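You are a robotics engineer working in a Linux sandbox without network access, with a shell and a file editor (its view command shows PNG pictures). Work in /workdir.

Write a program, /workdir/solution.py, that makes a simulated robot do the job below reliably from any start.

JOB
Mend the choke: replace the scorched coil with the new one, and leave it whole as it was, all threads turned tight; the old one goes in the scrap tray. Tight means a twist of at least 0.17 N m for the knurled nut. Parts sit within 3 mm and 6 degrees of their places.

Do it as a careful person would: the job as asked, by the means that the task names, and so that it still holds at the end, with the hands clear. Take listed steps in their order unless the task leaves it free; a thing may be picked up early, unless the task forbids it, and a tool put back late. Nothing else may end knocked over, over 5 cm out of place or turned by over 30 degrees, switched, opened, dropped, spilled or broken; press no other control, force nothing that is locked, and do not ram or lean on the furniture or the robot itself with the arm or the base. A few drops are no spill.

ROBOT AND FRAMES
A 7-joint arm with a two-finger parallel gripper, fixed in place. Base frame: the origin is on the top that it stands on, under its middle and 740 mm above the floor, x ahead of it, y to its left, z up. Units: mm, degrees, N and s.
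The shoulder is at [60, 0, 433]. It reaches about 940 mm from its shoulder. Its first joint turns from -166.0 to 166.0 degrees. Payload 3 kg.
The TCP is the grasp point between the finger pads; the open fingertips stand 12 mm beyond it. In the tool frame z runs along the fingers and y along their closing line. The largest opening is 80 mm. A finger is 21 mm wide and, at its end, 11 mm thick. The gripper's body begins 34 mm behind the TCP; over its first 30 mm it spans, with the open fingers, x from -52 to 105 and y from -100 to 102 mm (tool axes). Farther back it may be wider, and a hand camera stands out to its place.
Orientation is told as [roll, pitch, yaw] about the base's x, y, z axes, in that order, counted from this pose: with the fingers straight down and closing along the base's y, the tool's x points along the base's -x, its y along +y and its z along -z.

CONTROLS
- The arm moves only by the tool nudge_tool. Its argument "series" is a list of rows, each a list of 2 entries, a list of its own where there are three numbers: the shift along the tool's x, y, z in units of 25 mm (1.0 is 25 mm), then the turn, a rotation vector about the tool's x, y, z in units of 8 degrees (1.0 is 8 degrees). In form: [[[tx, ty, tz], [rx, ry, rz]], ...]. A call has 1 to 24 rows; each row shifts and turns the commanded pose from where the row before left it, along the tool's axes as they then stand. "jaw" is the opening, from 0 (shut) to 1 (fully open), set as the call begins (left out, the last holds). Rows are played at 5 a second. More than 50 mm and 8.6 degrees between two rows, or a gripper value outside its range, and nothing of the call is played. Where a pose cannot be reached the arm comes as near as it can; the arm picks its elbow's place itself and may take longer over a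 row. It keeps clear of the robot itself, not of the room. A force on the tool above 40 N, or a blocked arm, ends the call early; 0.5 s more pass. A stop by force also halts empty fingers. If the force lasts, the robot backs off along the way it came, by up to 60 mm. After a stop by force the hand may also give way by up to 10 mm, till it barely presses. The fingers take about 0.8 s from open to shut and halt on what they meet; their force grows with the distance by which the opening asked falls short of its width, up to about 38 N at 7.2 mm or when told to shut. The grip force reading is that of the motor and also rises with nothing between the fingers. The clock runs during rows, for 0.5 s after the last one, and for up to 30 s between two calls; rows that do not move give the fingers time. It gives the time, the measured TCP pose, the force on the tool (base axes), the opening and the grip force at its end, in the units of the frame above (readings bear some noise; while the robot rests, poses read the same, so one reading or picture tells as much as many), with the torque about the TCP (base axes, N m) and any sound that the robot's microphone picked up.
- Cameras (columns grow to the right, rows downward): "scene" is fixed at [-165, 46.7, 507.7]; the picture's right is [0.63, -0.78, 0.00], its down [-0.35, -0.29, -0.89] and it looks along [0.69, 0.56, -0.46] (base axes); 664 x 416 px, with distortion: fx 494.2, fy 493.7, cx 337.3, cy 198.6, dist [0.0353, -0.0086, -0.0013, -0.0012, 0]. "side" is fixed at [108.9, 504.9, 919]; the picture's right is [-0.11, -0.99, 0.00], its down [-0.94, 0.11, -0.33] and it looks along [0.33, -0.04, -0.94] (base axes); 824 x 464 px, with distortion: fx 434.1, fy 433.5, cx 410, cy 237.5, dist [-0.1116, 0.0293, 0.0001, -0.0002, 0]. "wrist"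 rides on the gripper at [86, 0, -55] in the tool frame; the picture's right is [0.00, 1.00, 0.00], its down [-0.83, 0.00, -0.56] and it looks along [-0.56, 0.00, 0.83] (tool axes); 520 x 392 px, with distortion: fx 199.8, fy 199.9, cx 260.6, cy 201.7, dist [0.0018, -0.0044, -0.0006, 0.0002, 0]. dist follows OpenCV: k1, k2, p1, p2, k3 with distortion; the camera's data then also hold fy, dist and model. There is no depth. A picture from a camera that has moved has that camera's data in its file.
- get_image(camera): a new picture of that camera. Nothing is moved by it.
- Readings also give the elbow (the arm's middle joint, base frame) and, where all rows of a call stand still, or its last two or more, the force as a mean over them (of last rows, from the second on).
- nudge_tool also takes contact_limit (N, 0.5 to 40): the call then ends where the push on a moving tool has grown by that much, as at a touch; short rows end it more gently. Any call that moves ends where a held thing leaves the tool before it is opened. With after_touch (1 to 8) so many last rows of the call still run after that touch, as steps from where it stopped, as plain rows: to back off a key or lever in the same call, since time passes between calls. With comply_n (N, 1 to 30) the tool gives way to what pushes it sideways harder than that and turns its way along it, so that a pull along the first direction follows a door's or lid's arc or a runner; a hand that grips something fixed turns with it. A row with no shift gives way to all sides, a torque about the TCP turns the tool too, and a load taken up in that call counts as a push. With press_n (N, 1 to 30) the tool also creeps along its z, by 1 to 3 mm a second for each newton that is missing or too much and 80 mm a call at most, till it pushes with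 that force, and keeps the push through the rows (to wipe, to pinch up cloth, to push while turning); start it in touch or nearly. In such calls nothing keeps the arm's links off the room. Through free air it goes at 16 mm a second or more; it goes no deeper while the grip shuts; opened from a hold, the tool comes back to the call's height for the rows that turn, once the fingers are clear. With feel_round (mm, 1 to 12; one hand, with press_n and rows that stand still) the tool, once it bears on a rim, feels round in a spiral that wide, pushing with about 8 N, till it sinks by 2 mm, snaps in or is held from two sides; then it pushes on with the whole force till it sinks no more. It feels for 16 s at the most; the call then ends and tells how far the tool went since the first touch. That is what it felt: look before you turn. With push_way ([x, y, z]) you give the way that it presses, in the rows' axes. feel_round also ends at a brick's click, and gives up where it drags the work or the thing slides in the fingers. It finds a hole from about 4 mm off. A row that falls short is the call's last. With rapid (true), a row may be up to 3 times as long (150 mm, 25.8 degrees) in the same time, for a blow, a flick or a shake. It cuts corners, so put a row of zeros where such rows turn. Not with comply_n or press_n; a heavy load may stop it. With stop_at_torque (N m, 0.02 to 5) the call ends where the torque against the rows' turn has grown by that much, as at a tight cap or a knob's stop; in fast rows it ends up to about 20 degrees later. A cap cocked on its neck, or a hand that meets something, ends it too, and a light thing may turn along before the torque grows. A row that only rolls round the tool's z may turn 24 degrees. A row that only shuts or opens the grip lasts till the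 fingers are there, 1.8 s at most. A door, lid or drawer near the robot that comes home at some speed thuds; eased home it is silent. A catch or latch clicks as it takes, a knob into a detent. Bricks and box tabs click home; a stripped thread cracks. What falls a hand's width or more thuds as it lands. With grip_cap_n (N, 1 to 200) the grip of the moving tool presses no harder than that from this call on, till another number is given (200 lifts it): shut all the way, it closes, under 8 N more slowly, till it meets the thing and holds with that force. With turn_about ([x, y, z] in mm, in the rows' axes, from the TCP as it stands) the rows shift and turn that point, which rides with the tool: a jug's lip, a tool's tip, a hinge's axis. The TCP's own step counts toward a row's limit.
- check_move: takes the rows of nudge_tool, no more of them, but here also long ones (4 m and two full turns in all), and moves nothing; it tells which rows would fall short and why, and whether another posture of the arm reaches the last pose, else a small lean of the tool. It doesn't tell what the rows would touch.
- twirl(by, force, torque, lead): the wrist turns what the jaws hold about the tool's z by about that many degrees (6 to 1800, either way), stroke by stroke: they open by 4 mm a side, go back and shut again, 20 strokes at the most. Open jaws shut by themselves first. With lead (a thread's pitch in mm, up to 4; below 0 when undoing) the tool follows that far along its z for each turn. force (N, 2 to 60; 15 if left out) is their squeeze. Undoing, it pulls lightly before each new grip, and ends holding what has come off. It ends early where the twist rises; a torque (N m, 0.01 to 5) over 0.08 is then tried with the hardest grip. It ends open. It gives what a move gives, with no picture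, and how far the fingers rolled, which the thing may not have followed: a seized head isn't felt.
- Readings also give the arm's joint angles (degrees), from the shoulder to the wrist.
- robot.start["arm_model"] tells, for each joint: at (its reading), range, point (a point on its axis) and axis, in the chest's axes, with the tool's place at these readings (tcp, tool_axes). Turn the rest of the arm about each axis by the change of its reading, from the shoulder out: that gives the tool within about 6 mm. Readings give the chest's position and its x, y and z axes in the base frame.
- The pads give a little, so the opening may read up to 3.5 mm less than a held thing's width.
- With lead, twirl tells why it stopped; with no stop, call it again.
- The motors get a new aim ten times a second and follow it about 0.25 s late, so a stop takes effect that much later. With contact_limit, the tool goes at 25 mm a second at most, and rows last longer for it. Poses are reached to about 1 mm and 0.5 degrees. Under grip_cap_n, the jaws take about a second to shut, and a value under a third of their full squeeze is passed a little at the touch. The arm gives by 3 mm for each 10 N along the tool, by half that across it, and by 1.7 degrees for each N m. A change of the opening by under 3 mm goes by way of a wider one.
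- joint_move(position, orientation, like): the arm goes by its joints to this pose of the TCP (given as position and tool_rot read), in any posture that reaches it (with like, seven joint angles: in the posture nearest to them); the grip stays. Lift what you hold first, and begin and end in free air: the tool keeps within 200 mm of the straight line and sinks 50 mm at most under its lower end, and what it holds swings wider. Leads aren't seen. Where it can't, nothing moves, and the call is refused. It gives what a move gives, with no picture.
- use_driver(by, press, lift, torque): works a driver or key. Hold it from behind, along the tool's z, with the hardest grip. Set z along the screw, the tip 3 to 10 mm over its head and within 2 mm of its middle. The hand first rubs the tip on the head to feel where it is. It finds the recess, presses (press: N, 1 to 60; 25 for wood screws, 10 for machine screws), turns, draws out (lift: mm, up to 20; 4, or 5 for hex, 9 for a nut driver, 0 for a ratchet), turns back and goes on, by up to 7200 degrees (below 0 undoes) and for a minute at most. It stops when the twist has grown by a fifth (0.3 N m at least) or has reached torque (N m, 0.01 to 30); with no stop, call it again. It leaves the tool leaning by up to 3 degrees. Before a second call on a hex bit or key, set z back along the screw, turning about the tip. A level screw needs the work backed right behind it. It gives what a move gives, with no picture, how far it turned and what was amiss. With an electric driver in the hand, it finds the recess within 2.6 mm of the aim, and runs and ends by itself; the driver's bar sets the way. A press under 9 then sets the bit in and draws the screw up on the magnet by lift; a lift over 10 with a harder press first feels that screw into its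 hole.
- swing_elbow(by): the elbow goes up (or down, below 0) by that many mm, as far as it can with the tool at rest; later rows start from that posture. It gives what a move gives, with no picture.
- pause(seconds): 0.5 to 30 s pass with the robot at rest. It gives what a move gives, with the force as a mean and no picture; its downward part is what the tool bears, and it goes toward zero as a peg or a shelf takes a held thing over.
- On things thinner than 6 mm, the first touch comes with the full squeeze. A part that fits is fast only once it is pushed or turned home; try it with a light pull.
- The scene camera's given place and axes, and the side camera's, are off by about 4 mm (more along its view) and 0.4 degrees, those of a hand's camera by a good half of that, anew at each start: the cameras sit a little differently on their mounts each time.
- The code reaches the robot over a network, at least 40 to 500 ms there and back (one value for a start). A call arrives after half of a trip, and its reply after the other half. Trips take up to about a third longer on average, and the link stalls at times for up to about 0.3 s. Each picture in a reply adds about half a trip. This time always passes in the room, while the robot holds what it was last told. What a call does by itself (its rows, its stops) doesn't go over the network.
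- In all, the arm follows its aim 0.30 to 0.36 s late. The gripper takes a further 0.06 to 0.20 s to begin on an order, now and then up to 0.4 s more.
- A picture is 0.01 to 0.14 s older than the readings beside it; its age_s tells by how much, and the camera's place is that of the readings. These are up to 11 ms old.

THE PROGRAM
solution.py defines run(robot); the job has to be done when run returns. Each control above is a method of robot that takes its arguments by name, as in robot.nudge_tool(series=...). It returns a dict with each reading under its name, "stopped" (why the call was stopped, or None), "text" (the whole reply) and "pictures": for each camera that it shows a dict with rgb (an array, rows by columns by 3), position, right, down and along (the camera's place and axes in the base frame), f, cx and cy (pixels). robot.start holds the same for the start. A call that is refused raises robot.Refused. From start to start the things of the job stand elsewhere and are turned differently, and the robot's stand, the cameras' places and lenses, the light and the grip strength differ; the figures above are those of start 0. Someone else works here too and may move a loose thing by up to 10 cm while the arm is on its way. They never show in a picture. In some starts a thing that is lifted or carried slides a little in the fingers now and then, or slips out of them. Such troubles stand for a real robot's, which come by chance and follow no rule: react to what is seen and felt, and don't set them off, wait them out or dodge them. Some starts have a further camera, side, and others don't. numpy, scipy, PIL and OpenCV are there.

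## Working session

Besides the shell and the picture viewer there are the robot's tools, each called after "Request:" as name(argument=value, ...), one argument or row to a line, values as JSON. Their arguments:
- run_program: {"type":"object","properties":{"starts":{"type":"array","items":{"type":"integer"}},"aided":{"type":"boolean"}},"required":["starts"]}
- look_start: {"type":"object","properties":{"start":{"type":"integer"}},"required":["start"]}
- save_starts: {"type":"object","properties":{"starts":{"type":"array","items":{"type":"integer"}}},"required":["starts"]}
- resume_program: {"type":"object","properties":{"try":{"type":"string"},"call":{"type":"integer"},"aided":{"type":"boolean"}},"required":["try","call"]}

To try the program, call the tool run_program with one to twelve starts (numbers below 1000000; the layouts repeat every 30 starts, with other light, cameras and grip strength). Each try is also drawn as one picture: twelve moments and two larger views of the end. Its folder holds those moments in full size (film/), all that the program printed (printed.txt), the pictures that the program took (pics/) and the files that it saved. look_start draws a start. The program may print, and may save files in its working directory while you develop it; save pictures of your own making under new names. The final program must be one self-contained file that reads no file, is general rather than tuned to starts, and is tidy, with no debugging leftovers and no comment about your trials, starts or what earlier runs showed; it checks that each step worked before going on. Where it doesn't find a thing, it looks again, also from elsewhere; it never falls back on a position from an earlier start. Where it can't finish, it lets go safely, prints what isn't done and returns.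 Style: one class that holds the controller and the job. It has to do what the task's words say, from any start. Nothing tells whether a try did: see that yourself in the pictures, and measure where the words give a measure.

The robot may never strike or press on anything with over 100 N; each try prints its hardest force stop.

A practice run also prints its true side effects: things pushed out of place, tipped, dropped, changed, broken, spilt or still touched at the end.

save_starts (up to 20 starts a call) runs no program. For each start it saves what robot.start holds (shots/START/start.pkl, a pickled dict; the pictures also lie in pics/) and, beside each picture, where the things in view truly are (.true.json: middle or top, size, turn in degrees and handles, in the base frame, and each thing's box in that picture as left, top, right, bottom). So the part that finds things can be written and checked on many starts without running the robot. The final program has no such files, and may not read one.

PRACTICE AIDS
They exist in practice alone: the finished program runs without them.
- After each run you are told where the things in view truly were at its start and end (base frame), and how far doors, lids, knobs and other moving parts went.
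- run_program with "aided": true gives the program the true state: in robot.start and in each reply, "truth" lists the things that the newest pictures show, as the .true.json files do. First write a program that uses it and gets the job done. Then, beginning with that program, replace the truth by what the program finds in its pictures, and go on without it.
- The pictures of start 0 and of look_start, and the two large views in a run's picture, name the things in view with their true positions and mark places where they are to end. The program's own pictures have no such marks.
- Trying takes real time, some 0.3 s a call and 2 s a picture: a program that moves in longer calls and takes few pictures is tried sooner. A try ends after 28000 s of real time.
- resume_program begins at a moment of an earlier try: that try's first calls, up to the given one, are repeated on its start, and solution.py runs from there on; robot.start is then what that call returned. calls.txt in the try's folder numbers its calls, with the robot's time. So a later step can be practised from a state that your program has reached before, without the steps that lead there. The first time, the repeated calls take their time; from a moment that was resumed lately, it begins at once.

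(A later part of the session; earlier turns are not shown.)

View /tmp/new.png

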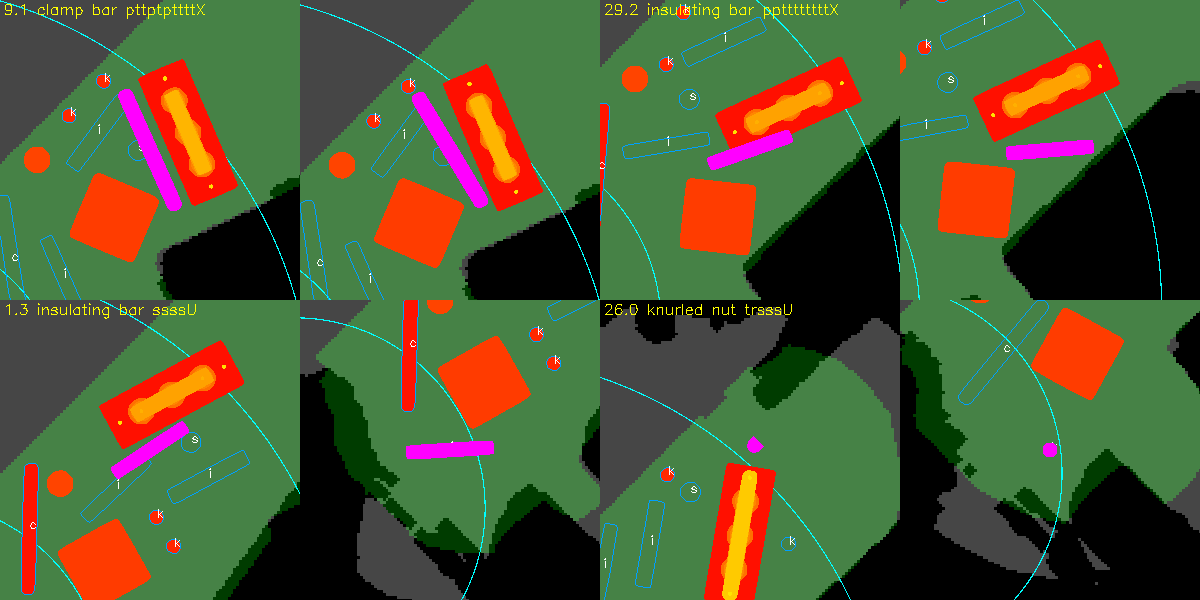

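```bash
cd /workdir && ls -la . dev && cat dev/build.sh && wc -l dev/p*.py && ls runs | tail -5
```

```text
.:
total 120
drwxr-xr-x  7 agent agent  4096 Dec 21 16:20 .
drwxr-xr-x 22 root  root   4096 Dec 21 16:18 ..
drwxr-xr-x  5 agent agent  4096 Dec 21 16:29 dev
drwxr-xr-x  2 agent agent  4096 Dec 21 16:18 pics
drwxr-xr-x 83 agent agent  4096 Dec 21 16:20 runs
drwxr-xr-x 32 agent agent  4096 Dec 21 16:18 shots
-rw-r--r--  1 agent agent 85762 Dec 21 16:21 solution.py
drwxr-xr-x  3 agent agent  4096 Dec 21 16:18 start0
-rw-r--r--  1 agent agent   951 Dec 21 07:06 summ.py

dev:
total 208
drwxr-xr-x 5 agent agent  4096 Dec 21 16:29 .
drwxr-xr-x 7 agent agent  4096 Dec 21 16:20 ..
-rw-r--r-- 1 agent agent  3390 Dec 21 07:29 base.py
-rwxr-xr-x 1 agent agent   325 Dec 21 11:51 build.sh
-rw-r--r-- 1 agent agent  1611 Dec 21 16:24 cases.py
-rw-r--r-- 1 agent agent   531 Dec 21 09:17 ed.py
-rw-r--r-- 1 agent agent  2634 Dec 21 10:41 exp_drop.py
-rw-r--r-- 1 agent agent  1937 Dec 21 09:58 exp_hand.py
-rw-r--r-- 1 agent agent   906 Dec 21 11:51 exp_slip.py
-rw-r--r-- 1 agent agent  1814 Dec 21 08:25 exp_survey.py
-rw-r--r-- 1 agent agent  1000 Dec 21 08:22 lay.py
-rw-r--r-- 1 agent agent   589 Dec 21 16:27 lays.py
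-rw-r--r-- 1 agent agent  1329 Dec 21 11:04 loc.py
-rw-r--r-- 1 agent agent  4513 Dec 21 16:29 mc.py
-rw-r--r-- 1 agent agent  1949 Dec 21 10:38 mock.py
-rw-r--r-- 1 agent agent   478 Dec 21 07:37 mont.py
drwxr-xr-x 2 agent agent  4096 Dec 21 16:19 old
drwxr-xr-x 2 agent agent  4096 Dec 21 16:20 old2
drwxr-xr-x 2 agent agent  4096 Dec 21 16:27 old3
-rw-r--r-- 1 agent agent   939 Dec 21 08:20 ortho.py
-rw-r--r-- 1 agent agent 17478 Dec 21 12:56 p1_geom.py
-rw-r--r-- 1 agent agent  4042 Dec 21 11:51 p2_parts.py
-rw-r--r-- 1 agent agent  5868 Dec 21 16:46 p3_map.py
-rw-r--r-- 1 agent agent 62818 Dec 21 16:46 p4_job.py
-rw-r--r-- 1 agent agent  1151 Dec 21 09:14 rl.py
-rwxr-xr-x 1 agent agent   303 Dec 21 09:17 s.sh
-rw-r--r-- 1 agent agent  4915 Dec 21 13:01 spy.py
-rwxr-xr-x 1 agent agent   262 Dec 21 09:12 v.sh
-rw-r--r-- 1 agent agent  1812 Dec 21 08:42 vt.py
-rwxr-xr-x 1 agent agent   516 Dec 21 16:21 w.sh
#!/bin/sh
# build.sh [final | slip DROPS SALT]
cd /workdir/dev
cat p1_geom.py p2_parts.py p3_map.py p4_job.py > ../solution.py
[ "$1" = final ] || cat spy.py >> ../solution.py
[ "$1" = slip ] && { cat exp_slip.py; echo "DROPS=$2; SALT=$3"; } >> ../solution.py
python3 -c "import ast;ast.parse(open('../solution.py').read())"
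  396 dev/p1_geom.py
   86 dev/p2_parts.py
  135 dev/p3_map.py
 1215 dev/p4_job.py
 1832 total
023_start3
023_start4
023_start5
023_start7
023_start8
```

```bash
cd /workdir && cat dev/p4_job.py | sed -n 1,520p
```

```text
# ----------------------------------------------------------------------------------------- arm

SHOULDER = np.array([60.0, 0.0, 433.0])
UPPER_ARM, FOREARM = 327, 393
WRIST_REACH = (225, 710)      # from the shoulder
ROLL_RANGE = (-98, 202)       # the wrist's range of yaw, counted from the hand's bearing
NUT_REACH = (310, 780)        # radii at which the hand can turn a nut with the fingers down
LEAN_RANGE = np.array([[-30, -32, 0], [30, 45, 0]])     # about the tool's axes, near the bench
OVER_CHOKE = 145              # a height of the TCP that clears the choke
OVER_ALL = 330                # and one that clears everything on the bench
CLUTTER = 105                 # the height allowed for what is seen to stand up, but is not known
TALL = 280                    # and the most that it may have
THREAD = 6.0                  # turns, of 1 mm each, from a stud's first thread to the nut's seat
TIGHT = 0.27
GRASP_PRICES = {"usual": 0, "square": 40, "rough": 200}
MOUNT_SLACK = (2, 2, 3, 0.2, 0.2, 0.2)
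STUD_FEET = np.array([[x, 0, 0] for x in STUDS])
ATTEMPTS = [(0, 0, 0), (0, 0, 0), (0, 0, 0.5), (0, 0, -0.5),    # along, across, twist
            (1, 0, 0), (-1, 0, 0), (0, 1, 0), (0, -1, 0)]

Setback = InterruptedError    # an attempt went wrong; look again and retry


def bearing(point):
    point = np.asarray(point)
    return np.degrees(np.arctan2(point[..., 1], point[..., 0] - SHOULDER[0]))


def radius(point):
    point = np.asarray(point)
    return np.hypot(point[..., 0] - SHOULDER[0], point[..., 1])


def around(distance, direction, height):
    return at_height(SHOULDER + ray(direction) * distance, height)


def overreach(point, fingers):
    """How far the wrist is out of its reach, or bent too far back, with the TCP at a point and the
    fingers this way."""
    back = SHOULDER - point + 207 * fingers
    along, across = -(back * fingers).sum(-1), np.linalg.norm(np.cross(back, fingers), axis=-1) - 88
    wrist = np.hypot(along, across)
    span = wrist.clip(*WRIST_REACH)
    corner = np.arccos((FOREARM ** 2 + span ** 2 - UPPER_ARM ** 2) / (2 * FOREARM * span))
    lean = np.arccos(np.clip(-fingers[..., 2], -1, 1))
    bend = np.degrees(corner - np.arctan2(across, along) + 0.3 * lean)
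    return np.abs(wrist - span) + 3 * np.maximum(bend - 18, 0)


def reachable(hand):
    """The same pose, but leaning in or out as far as the arm needs to get there."""
    leans = np.arange(-45, 45.1, 0.5)
    axes = turn(np.outer(leans, ray(bearing(spot(hand)) + 90))) @ hand[:3, :3]
    return frame(spot(hand), axes[np.argmin(np.abs(leans) + 60 * overreach(spot(hand), axes[:, :, 2]))])


def hand_at(point, yaw):
    return frame(point, turn(UP * yaw) @ FINGERS_DOWN)


def leaning(point, yaw, pitch):
    return nudged(hand_at(point, yaw), [0, 0, 0, 0, pitch, 0])


def unwound(point, yaw):
    """A yaw as the wrist counts it at a point, without a jump anywhere in its range."""
    middle = bearing(point) + np.mean(ROLL_RANGE)
    return middle + wrap(yaw - middle)


def roll_left(point, yaw):
    """How far the wrist is from the nearer end of its range; below 0 it is beyond it."""
    return np.ptp(ROLL_RANGE) / 2 - np.abs(wrap(yaw - bearing(point) - np.mean(ROLL_RANGE)))


def yaw_of(hand):
    axes = hand[:3, :3] @ FINGERS_DOWN
    yaw = np.degrees(np.arctan2(axes[1, 0] - axes[0, 1], axes[0, 0] + axes[1, 1]))
    return float(unwound(spot(hand), yaw))


def lean_of(hand):
    """The turn about its own axes that has taken the hand from pointing straight down."""
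    return turn_between(turn(UP * yaw_of(hand)) @ FINGERS_DOWN, hand[:3, :3])


def route(start, goal, step):
    """Poses of the hand along a straight line, close enough together to be rows."""
    first, last = (np.r_[spot(hand), yaw_of(hand), lean_of(hand)] for hand in (start, goal))
    count = max(np.linalg.norm((last - first)[:3]) / step, np.linalg.norm((last - first)[3:]) / 8, 1)
    poses = [start]
    for between in np.linspace(first, last, int(np.ceil(count)) + 1)[1:]:
        pose = reachable(hand_at(between[:3], between[3]) @ frame(UP * 0, turn(between[4:])))
        leg = step_between(poses[-1], pose)
        shares = np.linspace(0, 1, int(np.linalg.norm(leg[3:]) / 8.4) + 2)[1:]
        poses += [nudged(poses[-1], leg * share) for share in shares]
    return poses[1:]


@cache
def underside(opening, spacing=5):
    """Points on the lower faces of the fingers and of the gripper's body, on its sides and round
    the wrist, in the tool frame."""
    gap = opening / 2
    faces = [(-10, 10, gap, gap + 11, 12), (-10, 10, gap, gap + 19, -2), (-12, 12, gap, gap + 26, -11),
             (-13, 13, gap + 15, gap + 56, -22), (-28, 28, 0, 104, -33), (-40, 40, 0, 90, -42),
             (-52, 70, 0, 35, -45), (68, 98, 0, 22, -49)]
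    faces += [(x, x, 0, y, z) for x, y in ((-52, 35), (-40, 90), (40, 90)) for z in (-70, -95)]
    wrist = ray(np.arange(0, 360, 30))[:, None] * 52 - np.outer(np.arange(120, 281, 20), UP)
    return np.vstack([[(x, side * y, z) for x0, x1, y0, y1, z in faces for side in (-1, 1)
                       for x in np.linspace(x0, x1, int(np.ceil((x1 - x0) / spacing)) + 1)
                       for y in np.linspace(y0, y1, int(np.ceil((y1 - y0) / spacing)) + 1)], *wrist])


def failures(part, pose):
    """A price for each time that about this pose has been of no use with the part."""
    return sum(60 for other in part.tried
               if np.abs(other - pose)[:3, :3].max() < 0.5 and apart(spot(other), spot(pose)) < 40)


def righting(in_hand):
    """The lean that brings a held part as near to upright as the bench allows, and the tilt
    that is left."""
    wanted = turn_between(FINGERS_DOWN, in_hand[:3, :3].T)
    lean = wanted.clip(*LEAN_RANGE)
    return lean, float(np.linalg.norm(wanted - lean))


def standing(part, in_hand, foot, yaw):
    """The hand's pose that stands a held part on a point."""
    hand = hand_at(UP * 0, yaw) @ frame(UP * 0, turn(righting(in_hand)[0]))
    lowest = apply(hand @ in_hand, part.points)[:, 2].min()
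    return frame(foot - at_height(apply(hand @ in_hand, part.waist), lowest), hand[:3, :3])


def grasps(part):
    """All the ways to have a loose part between the pads with the hand about upright.  Their kind
    is "usual" (as on the choke), "square" (pads flat on its sides) or "rough" (just anyhow), and
    leeway is how much higher the hand may stay."""
    shifts = [0] if part.round else np.linspace(-1, 1, 9) * (part.length / 2 - 12)
    pitches = range(-180, 180, 15) if part.round else range(-45, 46, 15)
    vectors = [[0, pitch, 0] for pitch in pitches] + [[-90, 0, 0], [90, 0, 0]]
    ways = [("square", pose, pivoted(pose, part.waist, vector) @ frame(part.waist, FINGERS_DOWN))
            for pose in alike(part, part.pose) for vector in vectors]
    ways += [("usual", pose, pose @ part.grip) for pose in alike(part, part.pose)]
    waist = apply(part.pose, part.waist)
    ways += [("rough", part.pose, reachable(leaning(waist, heading(part.pose) + yaw, pitch)))
             for yaw in range(0, 360, 15 if part.round else 180) for pitch in range(-30, 46, 15)]
    for kind, pose, hand in ways:
        lean = lean_of(hand)
        if (hand[2, 2] > 0 or np.abs(lean - lean.clip(*LEAN_RANGE)).max() > 2
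                or roll_left(spot(hand), yaw_of(hand)) < 0.5 * np.linalg.norm(lean)):
            continue
        width = float(np.ptp(apply(pose, part.points) @ hand[:3, 1]))
        price = GRASP_PRICES[kind] + 0.3 * np.linalg.norm(lean) + 2 * (width - part.width) * (kind == "rough")
        leeway = 3.5 if kind == "usual" else 12 * abs(hand[2, 2]) + 10 * abs(hand[2, 0]) - 1.5
        for shift in [0] if kind == "usual" else shifts:
            yield Record(kind=kind, pose=pose, hand=frame(pose[:3, 0] * shift) @ hand, width=width,
                         price=price + 0.5 * abs(shift), leeway=leeway)


def tops(part):
    """Points on top of a loose part where a fingertip may press, the middle one first."""
    own = apply(part.pose, part.points)
    if part.round:
        top = own[own[:, 2] > own[:, 2].max() - 2]
        return top.mean(0) + 0.75 * np.vstack([UP * 0, top[::1 + len(top) // 8] - top.mean(0)])
    slices = [own[np.abs(part.points[:, 0] - share * part.length) < 6] for share in (0, -0.2, 0.2, -0.4, 0.4)]
    return [points[points[:, 2] > points[:, 2].max() - 2].mean(0) for points in slices]


class ChokeRepair:
    """The controller and the job."""

    def __init__(self, robot):
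        self.robot, self.reading = robot, robot.start
        self.aim, self.doubt = self.tool(), 0.1
        self.mount = inverse(self.tool()) @ view_of(robot.start["pictures"]["wrist"]).camera
        self.views, self.trail = [], []
        self.choke = self.bench = self.free = None
        self.held = self.in_hand = None
        self.held_width, self.held_as_usual = 0.0, False
        self.nuts = [nut_on(x) for x in STUDS]
        self.bars = bars()
        self.rings = [ring_on(x) for x in LEGS]
        self.coils = [coil_on(x, "coil") for x in LEGS]
        self.new_coil, self.tray = coil_on(0, "new coil"), scrap_tray()
        self.new_coil.place = self.tray.place = "lost"
        self.parts = [*self.nuts, *self.bars, *self.rings, *self.coils, self.new_coil, self.tray]

    # ---------------------------------------------------------------------------------- moving

    def tool(self):
        axes = Rotation.from_euler("xyz", self.reading["tool_rot"], degrees=True).as_matrix()
        return frame(self.reading["position"], axes @ FINGERS_DOWN)

    def yaw(self):
        return yaw_of(self.aim)

    def play(self, poses, **options):
        """Take the commanded pose through these poses; False if the arm stopped before the end."""
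        for first in range(0, len(poses), 24):
            batch = poses[first:first + 24]
            steps = np.array([step_between(a, b) for a, b in zip([self.aim, *batch], batch)])
            rows = (steps.reshape(-1, 2, 3) / [[25], [8]]).round(5).tolist()
            self.reading = self.robot.nudge_tool(series=rows, **options)
            short = re.search(r"out of reach\D*(\d+)", self.reading["text"])
            stopped = self.reading["stopped"] or (
                not short and "press_n" not in options
                and np.linalg.norm(spot(self.tool()) - spot(batch[-1])) > 12)
            if stopped or "press_n" in options:
                self.aim, self.doubt = self.tool(), 4.0
            elif short:
                self.aim, self.doubt = batch[int(short.group(1)) - 1], 4.0
            else:
                self.aim = batch[-1]
                self.doubt += 0.3 * (np.linalg.norm(steps[:, :3], axis=1).sum() / 300) ** 2
            self.check_hold()
            if stopped or short:
                return False
        return True

    def check_hold(self):
        part = self.held
        if part and self.reading["opening"] < self.held_width - 6:
            part.pose, part.place, self.held = self.tool() @ self.in_hand, "lost", None
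            raise Setback(f"the {part.name} slipped out of the fingers")

    def reckon(self):
        """Rows are relative, so the commanded pose is reckoned.  Draw it toward the measured one."""
        gain = self.doubt / (self.doubt + 1)
        self.aim = nudged(self.aim, gain * step_between(self.aim, self.tool()))
        self.doubt *= 1 - gain

    def sweep(self, poses, **options):
        """Go through poses in free air."""
        if not self.play(poses, **options):
            raise Setback("the arm was stopped on its way")
        self.reckon()

    def move(self, goal, step, **options):
        return self.play(route(self.aim, goal, step), **options)

    def glide(self, goal, step=45, **options):
        self.sweep(route(self.aim, goal, step), **options)

    def home_in(self, goal):
        """Close what gap is left between the measured pose and a goal."""
        for _ in range(2):
            if np.linalg.norm(spot(self.tool()) - spot(goal)) > 1.2:
                self.doubt += 3
                self.reckon()
                self.move(goal, 2, contact_limit=5)

    def rise(self, height):
        if self.aim[2, 3] < height - 1:
            self.glide(lifted_to(self.aim, height), step=30 if self.held else 45)

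    def roll(self, by, lead=0.0, **options):
        """Turn about the fingers (anticlockwise from above), once they have opened or shut;
        lead is a rise at the end."""
        count = max(1, int(np.ceil(abs(by) / 23.9)))
        poses = [nudged(self.aim, [0, 0, 0, 0, 0, -by * (i + 1) / count]) for i in range(count)]
        poses = [self.aim] * ("jaw" in options) + poses
        return self.play(poses + [raised(poses[-1], lead)] * bool(lead), **options)

    def set_jaw(self, opening):
        self.play([self.aim] * 2, jaw=min(opening / 80, 1))

    def lower(self, goal, careful, force=3.0, fine=2.0):
        """Go down to a pose, the last stretch slowly; True if something was touched."""
        brink = raised(goal, careful)
        poses = route(self.aim, brink, 5) if self.aim[2, 3] > brink[2, 3] + 1 else [self.aim]
        return not self.play(poses + route(poses[-1], goal, fine), contact_limit=force)

    def by_joints(self, point, roll):
        """Go by the joints into a posture with the elbow upright; False if there is no way."""
        towards = float(bearing(point))
        try:
            self.reading = self.robot.joint_move(
                position=point.tolist(), orientation=[0, 0, float(wrap(towards + roll))],
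                like=[towards, -15, 0, 145, 0, 50, -roll])
        except self.robot.Refused:
            return False
        self.aim, self.doubt = self.tool(), 1.0
        return True

    def swing(self, point):
        """Go to a point high over the bench; if the stand's mast is in the way, pass inside it."""
        detours = [around(200, bearing(spot(self.aim)) + side, 700) for side in (35, 70, 0, -35, -70)]
        if not self.by_joints(point, -90):
            if not any(self.by_joints(via, -90) and self.by_joints(point, -90) for via in detours):
                raise Setback("the arm finds no way to the bench")

    def least_height(self, goal):
        """OVER_ALL if the way to a pose passes closer to something tall than its ends lie."""
        if self.free is None:
            return 0
        way = look_up(room(~self.free), np.linspace(spot(self.aim), spot(goal), 30))
        return OVER_ALL * (way.min() < min(way[0], way[-1], 100) - 25)

    def travel(self, goal, **options):
        """Take the empty hand up, across and down to a pose in free air."""
        turning = yaw_of(goal) - self.yaw()
        if apart(spot(self.aim), spot(goal)) > 15 or abs(turning) > 10:
            height = max(OVER_CHOKE, goal[2, 3], self.least_height(goal))
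            self.rise(height)
            if abs(turning) > 45:
                low, high = bearing(spot(self.aim)) + np.array(ROLL_RANGE)
                self.roll(np.clip(yaw_of(goal), low, high) - self.yaw())
            self.glide(lifted_to(goal, height), **options)
            if height - goal[2, 3] < 1:
                return
        self.glide(goal, step=30, **options)

    def carry(self, goal, floor=30):
        """Take the held part to just above a pose of the hand, as low as the things on the way
        allow, so that it cannot fall far."""
        relief = np.maximum(spread(self.relief(), 15), floor)
        points = np.vstack([underside(self.held_width, 10), apply(self.in_hand, self.held.points)])
        way = [self.aim, *route(self.aim, goal, 30)]
        need = np.array([hand[2, 3] + overlap(relief, apply(hand, points)) + 12 for hand in way])
        need = np.maximum(maximum_filter1d(need, 3), self.least_height(goal))
        heights = np.minimum(np.maximum.accumulate(need), np.maximum.accumulate(need[::-1])[::-1])
        poses = [self.aim]
        for hand, height in zip(way, heights):
            poses += route(poses[-1], lifted_to(hand, height), 40)
        self.sweep(poses[1:])

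    def nearest_yaw(self, point, yaws):
        yaws = [float(unwound(point, yaw)) for yaw in yaws if roll_left(point, yaw) >= 0]
        return min(yaws, key=lambda yaw: abs(yaw - self.yaw()))

    # ---------------------------------------------------------------------------------- seeing

    def look(self):
        view = view_of(self.robot.get_image(camera="wrist")["pictures"]["wrist"])
        view.tool = self.tool()
        view.camera = view.tool @ self.mount
        mask_hand(view, view.tool, self.reading["opening"])
        return view

    def look_round(self, point, facing):
        """Pictures from one point, with the hand turned to each side that the wrist allows."""
        yaws = sorted(unwound(point, yaw) for yaw in facing + np.arange(0, 360, 90)
                      if roll_left(point, yaw) >= 0)
        views = []
        for yaw in yaws[::1 if self.yaw() < np.mean(yaws) else -1]:
            self.travel(hand_at(point, yaw), jaw=1)
            views.append(self.look())
        return views

    def reseat_camera(self, step, views):
        self.mount = nudged(self.mount, step)
        for view in views:
            view.camera = view.tool @ self.mount

    def assembly(self, *without):
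        """The core and the parts that are on it, in the choke's frame."""
        seated = [part for part in self.parts
                  if part.place == "seat" and not any(part is other for other in without)]
        return placed(CORE) + [(frame(part.seat + UP * part.off), solid)
                               for part in seated for solid in part.solids]

    def seat_of(self, part):
        return self.choke @ frame(part.seat + UP * part.off)

    def loose(self, without=None):
        """The parts that lie about at known places, in the base frame."""
        return [(part.pose, solid) for part in self.parts for solid in part.solids
                if part.place in ("bench", "tray", "astray") and part is not without]

    def scene(self, without=None):
        """Everything whose place is known, in the base frame."""
        return [(self.choke @ pose, solid) for pose, solid in self.assembly(without)] + self.loose(without)

    def relief(self, without=None, rim=CLUTTER):
        """The known things, and the unknown ones rising steeply from the height of their rims."""
        unknown = np.clip(2 * room(self.free), rim, TALL) * ~self.free
        return np.maximum(relief_of(self.scene(without)), unknown)

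    def search_choke(self, views, centre, reach, mount_slack=(0,) * 6):
        """The best fit of the choke within reach of a point, or None if there is no good one."""
        body = self.assembly()
        poses = candidates(views, body, [(np.eye(4), range(0, 180, 3))], centre, reach, 3, 2 + reach // 100)
        if self.choke is not None:
            facing = heading(self.choke)
            poses = [self.choke] + [upright(spot(pose), facing + wrap(heading(pose) - facing, 180))
                                    for pose in poses]
        fits = [fit(views, body, pose, (5, 5, 0, 0, 0, 3), (), mount_slack) for pose in poses]
        best = max(fits, key=lambda found: found.score + 0.03 * (found is fits[0]))
        return best if best.score > 0.38 and best.count > 250 else None

    def check_choke(self, view):
        """A setback, and a new study, if the picture does not show the choke where it was."""
        found = self.search_choke([view], spot(self.choke), 125)
        if found is None or np.abs(apply(inverse(self.choke) @ found.pose, STUD_FEET) - STUD_FEET).max() > 2.5:
            self.study_choke()
            raise Setback("the choke was not where it had been")

    def weigh_up(self, part, views, pose, slack):
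        """Fit a part; its score is nil unless enough of it shows, in the right colour, and clear
        of the bench and of the other things."""
        others = [(place, solid) for place, solid in self.scene(part) if not solid.hollow]
        found = fit(views, placed(part.solids), pose, slack, others)
        inner = apply(found.pose, part.face - 4 * UP)
        sunk = apply(found.pose, part.points)[:, 2].min() < -4.5 or (
            part is not self.tray and hidden(inner, inner + 0.01 * UP, others).mean() > 0.3)
        if sunk or found.count < 40 or not part.tint(*colour_at(views, apply(found.pose, part.face))):
            found.score = 0.0
        return found

    def see(self, part, views, centre, reach):
        """Find a part that stands on the bench within reach of a point."""
        tray = part is self.tray
        yaws = [0] if part.round else range(0, 90 if tray else 180, 3)
        poses = candidates(views, placed(part.solids), [(np.eye(4), yaws)], centre, reach,
                           3 if tray else 2, 6, part.tint)
        poses += [part.pose] * (part.place == "bench")
        slack = (6, 6, 0, 0, 0, 0 if part.round else 4)
        taken = relief_of(self.scene(part)) > 6
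        fits = [self.weigh_up(part, views, pose, slack) for pose in poses
                if tray or not look_up(taken, spot(pose))]
        fits = [found for found in fits if found.score > (0.3 if tray else 0.42)]
        if not fits:
            return False
        best = max(fits, key=lambda found: found.score - 0.0007 * min(apart(spot(found.pose), centre), 150))
        part.pose, part.place = best.pose, "bench"
        return True

    def locate(self, part, views, centre, reach):
        """The best fits, at different places, of a part that may have come to rest in any way.
        Close by it may lie on anything; what has rolled far is down on the bench.  Glints can
        mislead as to how a round part lies, so those get a second search."""
        relief = relief_of(self.scene(part))
        support = np.minimum(spread(relief, part.length / 2) + 3, 115 if reach < 200 else 5)
        limits = np.dstack([relief - part.width / 2, support])
        slack = (4, 4, 4, 10, 10, 0) if part.round else (4, 4, 4, 10, 3, 3)
        beyond = room(self.bench | self.free)

        def search(centre, reach):
            poses = candidates(views, placed(part.solids), attitudes(part), centre, reach, 2.5, 25,
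                               part.tint, limits)
            fits = [self.weigh_up(part, views, pose, slack) for pose in poses]
            best = []
            for found in sorted(fits, key=merit, reverse=True):
                point = spot(found.pose)
                if (merit(found) > 0.2 and look_up(beyond, point) < 15
                        and all(apart(point, spot(other.pose)) > 25 for other in best)):
                    best.append(found)
            return best[:3]

        fits = search(centre, reach)
        if part.round:
            fits = [max([found, *search(spot(found.pose), 20)], key=merit) for found in fits]
        return sorted(fits, key=lambda found: -merit(found) - 0.15 * look_up(self.free, spot(found.pose)))

    def settle(self, part, pose):
        """Note where a part has been found."""
        pose = min(alike(part, pose), key=tilt)
        lowest = apply(pose, part.points)[:, 2].min()
        part.pose, part.place = raised(pose, -lowest if lowest < 2 else 1), "astray"
        if tilt(pose) < 6 and lowest < 2 and pose[2, 3] < 3:
            part.pose, part.place = upright(at_height(spot(pose), 0), heading(pose)), "bench"
        elif tilt(pose) < (8 if part.round else 3) and np.linalg.norm(spot(part.pose) - spot(self.seat_of(part))) < 3.5:
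            part.place = "seat"

    def on_seat(self, part, views):
        slack = (2, 2, 2, 0, 0, 0) if part.round else (2, 2, 2, 0, 2, 1)
        found = self.weigh_up(part, views, self.seat_of(part), slack)
        return found.score > 0.35 and np.linalg.norm(spot(found.pose) - spot(self.seat_of(part))) < 3

    def look_over(self, point, height):
        """Pictures all round from as nearly above a point as the hand can turn freely."""
        clear = self.bench & (radius(GRID) > 330) & (radius(GRID) < 800 - height / 4)
        spots = GRID[clear & ((room(~self.free) > 100) | (height >= OVER_ALL))]
        nearest = spots[np.linalg.norm(spots - at_height(point, 0), axis=1).argmin()]
        return self.look_round(at_height(nearest, height), bearing(nearest) + 5)

    def hunt(self, part):
        """Look for a lost part from above where it last was, then from further up and further off."""
        last = apply(part.pose, part.waist)
        stations = [(last, 165, 140), (last, OVER_ALL, 330), (last, 200, 180)]
        stations += [(around(520, np.clip(bearing(last) + side, -100, 95), 0), OVER_ALL, 350)
                     for side in (0, 40, -40)]
        doubtful = []
        for centre, height, reach in stations:
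            views = self.look_over(centre, height)
            for found in self.locate(part, views, centre, reach):
                point = apply(found.pose, part.waist)
                if height > 165 or apart(point, centre) > 70:
                    if merit(found) < (0.25 if height > 165 else 0.3):
                        continue
                    views = self.look_over(point, 165)
                    found = max(self.locate(part, views, point, 30), key=merit, default=None)
                if found and merit(found) > 0.38:
                    self.settle(part, found.pose)
                    return self.recheck_near(part, views)
                doubtful += [found] * bool(found and merit(found) > 0.3)
        if not doubtful:
            raise RuntimeError(f"the {part.name} is nowhere to be seen")
        self.settle(part, min(doubtful, key=lambda found: apart(spot(found.pose), last)).pose)

    def recheck_near(self, part, views):
        """A part that fell or was dragged may have knocked its neighbours aside."""
        for other in self.parts:
            if other.place == "bench" and other is not part and (
                    apart(spot(other.pose), spot(part.pose)) < 60 + (part.length + other.length) / 2):
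                self.see(other, views, spot(other.pose), 50)

    def first_bearing(self):
        """Toward the reddest spot in the first pictures, which is likely to be the tray."""
        redness = np.zeros(GRID.shape[:2], np.float32)
        for picture in self.robot.start["pictures"].values():
            view = view_of(picture)
            r, g, _ = sample(view.image, project(view, GRID + UP * 15), border=cv2.BORDER_CONSTANT).T
            redness += (r > 1.6 * g + 10).T
```

```bash
cd /workdir && cat dev/p4_job.py | sed -n 520,880p
```

```text
            redness += (r > 1.6 * g + 10).T
        redness = cv2.GaussianBlur(redness, (0, 0), 30 / CELL) * (radius(GRID) < 850)
        return float(bearing(GRID.reshape(-1, 3)[redness.argmax()])) if redness.any() else 0.0

    def survey(self):
        """Look all round from above until the choke, the new coil and the tray are found."""
        self.rise(390)
        first = self.first_bearing()
        for towards in np.clip(first + np.array([0, 50, -50, 100, -100]), -100, 95):
            self.swing(around(410, towards, 390))
            views = self.look_round(spot(self.aim), self.yaw())
            self.views += views
            centre = around(500, towards, 0)
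            found = self.choke is None and self.search_choke(views, centre, 400, MOUNT_SLACK)
            if found:
                self.choke = found.pose
                self.reseat_camera(found.mount, self.views)
            if self.choke is not None:
                wanted = [part for part in (self.tray, self.new_coil) if part.place == "lost"]
                if all([self.see(part, views, centre, 450) for part in wanted]):
                    return
        raise RuntimeError("the choke, the new coil and the tray were not all found")

    def study_choke(self):
        """Look at the choke from above and then from several sides: this places it, and the camera
        on the hand.  Parts that were put back may sit a little off, so they are left out."""
        for side in (0, 180, 90):
            point = at_height(spot(self.choke), OVER_ALL)
            self.travel(hand_at(point, self.nearest_yaw(point, self.yaw() + side + np.array([0, 70]))))
            overview = self.look()
            found = self.search_choke([overview], spot(self.choke), 200)
            if found:
                break
        else:
            raise Setback("the choke is not where it was")
        self.choke = found.pose
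        views = self.look_round(at_height(spot(self.choke), 175), heading(self.choke))
        put_back = [part for part in self.parts if part.pose is not None and part.place == "seat"]
        covers = [(self.seat_of(part), solid) for part in put_back for solid in part.solids]
        found = fit(views, self.assembly(*put_back), self.choke, (5, 5, 0, 0, 0, 3), covers,
                    MOUNT_SLACK, spans=(14, 8, 4, 2.5))
        if found.score < 0.42:
            raise Setback("the choke does not look the same from all sides")
        self.choke = found.pose
        self.views += [overview, *views]
        self.reseat_camera(found.mount, self.views)
        return views

    def scorched_leg(self, views):
        """The index of the coil whose winding is darkest."""
        def brightness(coil):
            winding = (ray(np.arange(0, 360, 15))[:, None] * 22 + np.outer([6, 12, 18, 24], UP))
            points = apply(self.choke, winding.reshape(-1, 3) + coil.seat)
            return max(colour_at([view], points[~hidden(points, spot(view.camera), self.scene())])[0]
                       for view in views if abs(wrap(heading(view.tool) - heading(self.choke), 180)) > 45)
        return int(np.argmin([brightness(coil) for coil in self.coils]))

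    # -------------------------------------------------------------------------------- planning

    def seat_yaws(self, part):
        """Bars are held lengthwise, and the same way round each time; rings and coils askew,
        which keeps the camera off the studs."""
        point = spot(self.seat_of(part))
        if part.threaded:
            return [float(bearing(point) + ROLL_RANGE[1])]
        for sides in ([part.facing], (35, 145, 215, 325) if part.round else (0, 180)):
            yaws = [heading(self.choke) + side for side in sides if side is not None]
            yaws = [float(unwound(point, yaw)) for yaw in yaws if roll_left(point, yaw) >= 0]
            if yaws:
                return yaws

    def booked(self, part, rim=CLUTTER):
        """The relief, with the other parts' places and the room that the fingers need there."""
        relief = self.relief(part, rim)
        for other in self.parts:
            pose = other.pose if other.place == "bench" else other.park
            if other is not part and other is not self.tray and pose is not None:
                area = stamp(patch(pose, other.length, other.width)) | stamp(patch(pose, 22, other.width + 30))
                relief = np.maximum(relief, area * np.float32(other.height))
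        return relief

    def parking_costs(self, part, in_hand, feet, yaw, reliefs):
        """What speaks against standing a part at these points.  There should be room for the next
        grip too: the usual one, or, till the part is upright, one with the hand leaning either way."""
        hand = standing(part, in_hand, UP * 0, yaw)
        hands = [(np.inf, hand)]
        if righting(in_hand)[1] > 20:
            hands += [(200, leaning(spot(hand), yaw, pitch)) for pitch in LEAN_RANGE[:, 1]]
        elif not np.allclose(in_hand, inverse(part.grip), atol=0.1):
            hands += [(500, upright(UP * 0, yaw) @ part.grip)]
        own = apply(hand @ in_hand, part.points[::4])
        edge = look_up(room(~self.bench), feet[:, None] + own).min(1)
        cost = np.where(edge < 14, np.inf, 3 * np.maximum(45 - edge, 0))
        for tried in part.tried:
            cost += 160 * (np.linalg.norm((feet - spot(tried))[:, :2], axis=1) < 40)
        cost[roll_left(feet, yaw) < 12 + 0.5 * np.linalg.norm(lean_of(hand))] = np.inf
        for most, pose in hands:
            points = np.vstack([own, apply(pose, underside(part.width + 14, 12))])
            points[:, 2] = np.maximum(points[:, 2] - 3, 0.5)
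            cost[overreach(feet + spot(pose), pose[:3, 2]) > 0] += most
            for price, relief in reliefs:
                left = np.isfinite(cost)
                cost[left] += np.where(overlap(relief, feet[left, None] + points) > 0, min(price, most), 0)
        return cost

    def lanes(self, part):
        """Where the bars that come off after a part will pass while it lies on the bench."""
        lanes = np.zeros(GRID.shape[:2], np.uint8)
        for bar in self.bars:
            if bar.park is not None and bar.seat[2] < part.seat[2]:
                ends = [patch(pose, bar.length, bar.width + 30) for pose in (self.seat_of(bar), bar.park)]
                cv2.fillConvexPoly(lanes, cv2.convexHull(cells(np.vstack(ends))), 5)
        return lanes

    def plan_parking(self, part, in_hand, origin, yaws):
        """A clear spot on the bench near the origin, with a clear way to it and little turning;
        None if there is none."""
        relief = self.booked(part)
        reliefs = [(price, spread(relief, by)) for price, by in ((np.inf, 5), (120, 10), (50, 20))]
        reliefs += [(300, spread(self.booked(part, TALL), 10)), (250, self.lanes(part))]
        feet = GRID[::2, ::2][(self.bench & (relief == 0))[::2, ::2]]
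        feet = feet[(radius(feet) > 280) & (radius(feet) < 750)]
        cost = np.linalg.norm(feet - at_height(origin, 0), axis=1)
        cost += 3 * np.abs(radius(feet) - radius(feet).clip(330, 660))
        for blocked, wanted, price in ((~self.free, 100, 4), (relief_of(self.loose(part)) > 16, 50, 2)):
            way = look_up(room(blocked), np.linspace(origin, feet, 12))
            cost += price * np.maximum(min(way[0, 0], wanted) - way.min(0), 0)
        best = (np.inf, None)
        for yaw in sorted(yaws[0] + np.arange(0, 360, 15), key=lambda yaw: abs(wrap(yaw - yaws[0]))):
            total = cost + 0.8 * np.min([np.abs(unwound(feet, yaw) - other) for other in yaws], axis=0)
            near = total < best[0]
            if near.any():
                total = total[near] + self.parking_costs(part, in_hand, feet[near], yaw, reliefs)
                if total.min() < best[0]:
                    best = (total.min(), upright(feet[near][total.argmin()], yaw))
        return best[1]

    def plan_layout(self, ring):
        """Places for all that comes off.  The last bar to come off gets the nearest one, so that
        nothing is carried over the others; on a crowded bench the longest goes first."""
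        for bars in (self.bars[::-1], self.bars):
            parts = [*bars, ring, *self.nuts]
            for part in parts:
                part.park = None
            for part in parts:
                part.park = self.plan_parking(part, inverse(part.grip), spot(self.seat_of(part)),
                                              self.seat_yaws(part))
            if all(part.park is not None for part in parts):
                return
        raise RuntimeError("there is no room on the bench for the parts")

    def find_parking(self, part, in_hand, hand):
        """Keep a part's place if it suits this grip, or else take another; False if there is none."""
        if part.park is None or self.parking_costs(part, in_hand, spot(part.park)[None], heading(part.park),
                                                   [(np.inf, self.booked(part))])[0] > 150:
            park = self.plan_parking(part, in_hand, spot(hand), [yaw_of(hand)])
            if park is None:
                return False
            part.park = park
        return True

    def plan_grasp(self, part):
        """The grasp that is clear of other things and does most to get the part upright.  A makeshift
        one needs a place where the part can be put down again.  None if there is no such grasp."""
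        relief, wide = self.relief(part, 0), spread(self.relief(part, TALL), 10)
        usual = heading(part.park) if part.park is not None else self.yaw()
        options = []
        for grasp in grasps(part):
            points = apply(grasp.hand, underside(round(grasp.width) + 14))
            lift = max(overlap(relief, points) + 1.5, 0)
            grasp.hand = raised(grasp.hand, lift)
            grasp.price += (2 * righting(inverse(grasp.hand) @ grasp.pose)[1] + 20 * (overlap(wide, points) > lift)
                            + 0.04 * abs(wrap(yaw_of(grasp.hand) - usual)) + failures(part, grasp.hand))
            if lift <= grasp.leeway and grasp.price < 600 and not overreach(spot(grasp.hand), grasp.hand[:3, 2]):
                options.append(grasp)
        for grasp in sorted(options, key=lambda grasp: grasp.price)[:4]:
            if grasp.kind == "usual" or self.find_parking(part, inverse(grasp.hand) @ grasp.pose, grasp.hand):
                return grasp
        return None

    def fingertips(self, part, tips, yaws, reliefs):
        """The poses of the shut fingers, with their end at one of these points (best the first),
        that are least in the way, and a price for each."""
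        options = []
        for tip, yaw, pitch in product(tips, yaws, range(-30, 46, 15)):
            if roll_left(tip, yaw) > 25:
                hand = reachable(leaning(tip + 12 * UP, yaw, pitch))
                hand[:3, 3] += tip - apply(hand, [-10 * np.sign(pitch), 0, 12])
                hard, soft = (max(overlap(relief, apply(hand, underside(0))), 0) for relief in reliefs)
                price = 0.6 * tilt(hand @ frame(UP * 0, FINGERS_DOWN)) + apart(tip, tips[0]) + failures(part, hand)
                if hard < 30 and overreach(spot(hand), hand[:3, 2]) < 3:
                    options.append((price + 10 * hard + min(soft, 40), hand))
        return sorted(options, key=lambda option: option[0])[:6]

    def crowding(self, part, shifts):
        """What would speak against gripping a part after each of these shifts."""
        relief, waist = spread(self.relief(part, 0), 5), apply(part.pose, part.waist)
        cost = np.full(shifts.shape[:-1], 300.0)
        options = list(grasps(part))
        for grasp in options[::1 + len(options) // 250]:
            points = apply(raised(grasp.hand, grasp.leeway - 1.5), underside(round(grasp.width) + 14, 10))
            better = (cost > grasp.price) & (overreach(spot(grasp.hand) + shifts, grasp.hand[:3, 2]) == 0)
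            clear = overlap(relief, shifts[better][:, None] + points) <= 0
            cost[better] = np.where(clear, grasp.price, cost[better])
        cost -= 0.7 * np.minimum(look_up(room(relief > waist[2]), waist + shifts), 90)
        return cost + 3 * np.maximum(40 - look_up(room(~self.bench), waist + shifts), 0)

    def plan_drag(self, part):
        """How the shut fingers can bring a part to where they get round it: by pressing on its top,
        which works best across a bar, or by pushing from behind."""
        reliefs = [self.relief(part, 0), spread(self.relief(part, TALL), 10)]
        own, waist = apply(part.pose, part.points), apply(part.pose, part.waist)
        on_top = self.fingertips(part, tops(part), range(0, 360, 15), reliefs)
        ways, lengths = np.arange(0, 360, 15), np.arange(0, 151, 10)
        shifts = lengths[:, None] * ray(heading(part.pose) + ways)[:, None]
        costs = self.crowding(part, shifts)
        costs = (costs + np.roll(costs, 1, 1) + np.roll(costs, 2, 1)) / 3 + 0.3 * lengths
        costs[:, :3] = np.inf
        best = Record(cost=np.inf)
        for way, steps, cost in zip(ways, shifts, costs):
            facing = heading(part.pose) + way
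            lengthwise = 1 if part.threaded else abs(ray(way)[0]) * (not part.round)
            options = [(price + 20 + 90 * lengthwise, hand, 0) for price, hand in on_top]
            if part.round or way % 90 == 0:
                behind = waist + ray(facing) * (((own - waist) @ ray(facing)).min() - 20)
                options += [(price, hand, 8) for price, hand in self.fingertips(
                    part, [at_height(behind, own[:, 2].min() + 3)], facing + np.arange(0, 360, 90), reliefs)]
            mark = upright(waist, facing)
            for price, hand, gap in options:
                points = np.vstack([own + UP, apply(hand, underside(0))])
                clashes = (look_up(reliefs[0], steps[:, None] + points) > points[:, 2]).sum(1)
                blocked = (clashes > clashes[0] + 2) | (overreach(spot(hand) + steps, hand[:3, 2]) > 3)
                total = cost + price + failures(part, mark) + 250 * np.maximum.accumulate(blocked)
                if total.min() < best.cost:
                    best = Record(cost=total.min(), hand=hand, mark=mark, gap=gap, shift=steps[total.argmin()])
        if best.cost == np.inf:
            raise RuntimeError(f"the {part.name} lies where the fingers cannot get at it")
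        part.tried += [best.hand, best.mark]
        return best

    def nuts_in_reach(self, centres, yaw, spare=0):
        reach = np.array([radius(centres + ray(yaw) * x) for x in STUDS])
        return (reach.min(0) >= NUT_REACH[0] + spare) & (reach.max(0) <= NUT_REACH[1] - spare)

    def plan_slide(self):
        """Two poses of the choke, after a swing about one end and after a straight shift, that
        bring both nuts within reach by a short and clear way."""
        low, high = room(~self.bench | (relief_of(self.loose()) > 0)), room(~self.free)
        rim = loop(rectangle(240, 84), 0)[::3, :3]
        least = min(look_up(low, apply(self.choke, rim)).min(), 14)
        best = (np.inf, None)
        for end, twist in product((-120, 120), range(-60, 61, 10)):
            swing = [pivoted(self.choke, [end, 0, 0], UP * twist * share) for share in np.linspace(0, 1, 6)]
            origin, facing = spot(swing[-1]), heading(swing[-1])
            goals = plan_grid(origin, 160, 8).reshape(-1, 3)
            goals = goals[self.nuts_in_reach(goals, facing, 12)]
            if len(goals) and all(look_up(low, apply(pose, rim)).min() >= least for pose in swing):
                left = np.array([look_up(low, share * (goals - origin)[:, None] + apply(swing[-1], rim)).min(1)
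                                 for share in (0.2, 0.4, 0.6, 0.8, 1)])
                headroom = np.min([look_up(high, goals + ray(facing) * x) for x in STUDS], axis=0)
                cost = (np.linalg.norm(goals - origin, axis=1) + 2.5 * abs(twist) + 30 * bool(twist)
                        + 2 * np.maximum(30 - left[-1], 0) + 4 * np.maximum(60 - headroom, 0))
                cost[left.min(0) < least] = np.inf
                if cost.min() < best[0]:
                    best = (cost.min(), [swing[-1], upright(goals[cost.argmin()], facing)])
        if best[1] is None:
            raise RuntimeError("there is no room to bring the nuts within reach")
        return best[1]

    # -------------------------------------------------------------------------------- handling

    def haul(self, way, along):
        """Slide the whole choke through these poses by one place on its clamp bar, taking some of
        its weight."""
        grips = [frame([along, 0, 94], turn(UP * side) @ FINGERS_DOWN) for side in (0, 180)]
        grip = max(grips, key=lambda grip: min(
            10, *(roll_left(spot(pose @ grip), yaw_of(pose @ grip)) for pose in way))
            - 0.01 * abs(yaw_of(way[0] @ grip) - self.yaw()))
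        self.travel(lifted_to(way[0] @ grip, 160), jaw=0.55)
        self.check_choke(self.look())
        self.glide(raised(way[0] @ grip, 30), step=20)
        if self.lower(way[0] @ grip, 6, force=6, fine=4):
            raise Setback("the fingers met something beside the clamp bar")
        self.set_jaw(0)
        if abs(self.reading["opening"] - 24) > 4:
            raise Setback("the fingers missed the clamp bar")
        gripped, poses = self.tool(), route(self.aim, raised(way[0] @ grip, 9), 3)
        for pose in way[1:]:
            poses += route(poses[-1], raised(pose @ grip, 9), 6)
        self.play(poses)
        self.move(lifted_to(self.aim, 94), 3)
        moved = self.tool() @ inverse(gripped) @ self.choke
        self.choke = upright(at_height(spot(moved), 0), heading(moved))
        self.set_jaw(44)
        self.rise(160)
        self.study_choke()

    def slide(self, goal):
        """Swing the choke by the end that has further to go, and then shift it by its middle."""
        twist = wrap(heading(goal) - heading(self.choke))
        if abs(twist) > 4:
            ways = np.linalg.norm(apply(goal, STUD_FEET) - apply(self.choke, STUD_FEET), axis=1)
            side = np.sign(ways[1] - ways[0])
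            self.haul([pivoted(self.choke, [-120 * side, 0, 0], UP * by)
                       for by in np.linspace(0, twist + np.sign(twist), 9)], 65 * side)
        shift = spot(goal) - spot(self.choke)
        if np.linalg.norm(shift) > 6:
            way = [self.choke, frame(shift + 4 * shift / np.linalg.norm(shift)) @ self.choke]
            reach = {x: radius([apply(pose, [x, 0, 0]) for pose in way]) for x in range(-45, 46, 15)}
            self.haul(way, min(reach, key=lambda x: abs(x) + 10 * np.abs(reach[x] - reach[x].clip(320, 765)).sum()))

    def bring_in_reach(self):
        if not self.nuts_in_reach(spot(self.choke), heading(self.choke)):
            for goal in self.plan_slide():
                self.trail.append(self.choke)
                self.slide(goal)
            if not self.nuts_in_reach(spot(self.choke), heading(self.choke)):
                raise Setback("the choke did not slide all the way")

    def slide_back(self):
        """Return the choke along the way it came."""
        while len(self.trail) > 1:
            self.slide(self.trail[-1])
            self.trail.pop()
        for home in self.trail * 3:
            self.slide(home)
        if any(apart(spot(self.choke), spot(home)) > 25 for home in self.trail):
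            raise Setback("the choke did not slide all the way")

    def close_on(self, part, hand, least, most):
        """Go down round a part and grip it; its width should be between two values."""
        if not self.lower(hand, 4, force=5):
            self.home_in(hand)
        elif self.aim[2, 3] > hand[2, 3] + 3:
            raise Setback(f"the fingers came down on something at the {part.name}")
        self.set_jaw(0)
        if not least - 3 < self.reading["opening"] < most + 1.8:
            raise Setback(f"the fingers did not close on the {part.name}")

    def take(self, part, hand, pose):
        """Note how a part lies in the hand; the pads have centred and squared it."""
        self.in_hand = inverse(hand) @ pose
        self.in_hand[::2, 3] = spot(inverse(self.tool()) @ pose)[::2]
        self.held, self.held_width, part.place = part, self.reading["opening"], "hand"
        self.held_as_usual = True

    def release(self, place):
        part = self.held
        part.pose, part.place, self.held = self.tool() @ self.in_hand, place, None
        self.set_jaw(self.held_width + 14)

    def foot_height(self):
        return apply(self.tool() @ self.in_hand, self.held.points)[:, 2].min()

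    def reach_for_seated(self, part, yaw):
        """Hover over a part on the choke, check that all is in place, and grip it."""
        pose = upright(spot(self.seat_of(part)), yaw)
        self.travel(lifted_to(pose @ part.grip, 160), jaw=(part.width + 14) / 80)
        self.check_choke(self.look())
        self.close_on(part, pose @ part.grip, part.width, part.width)
        return pose
```

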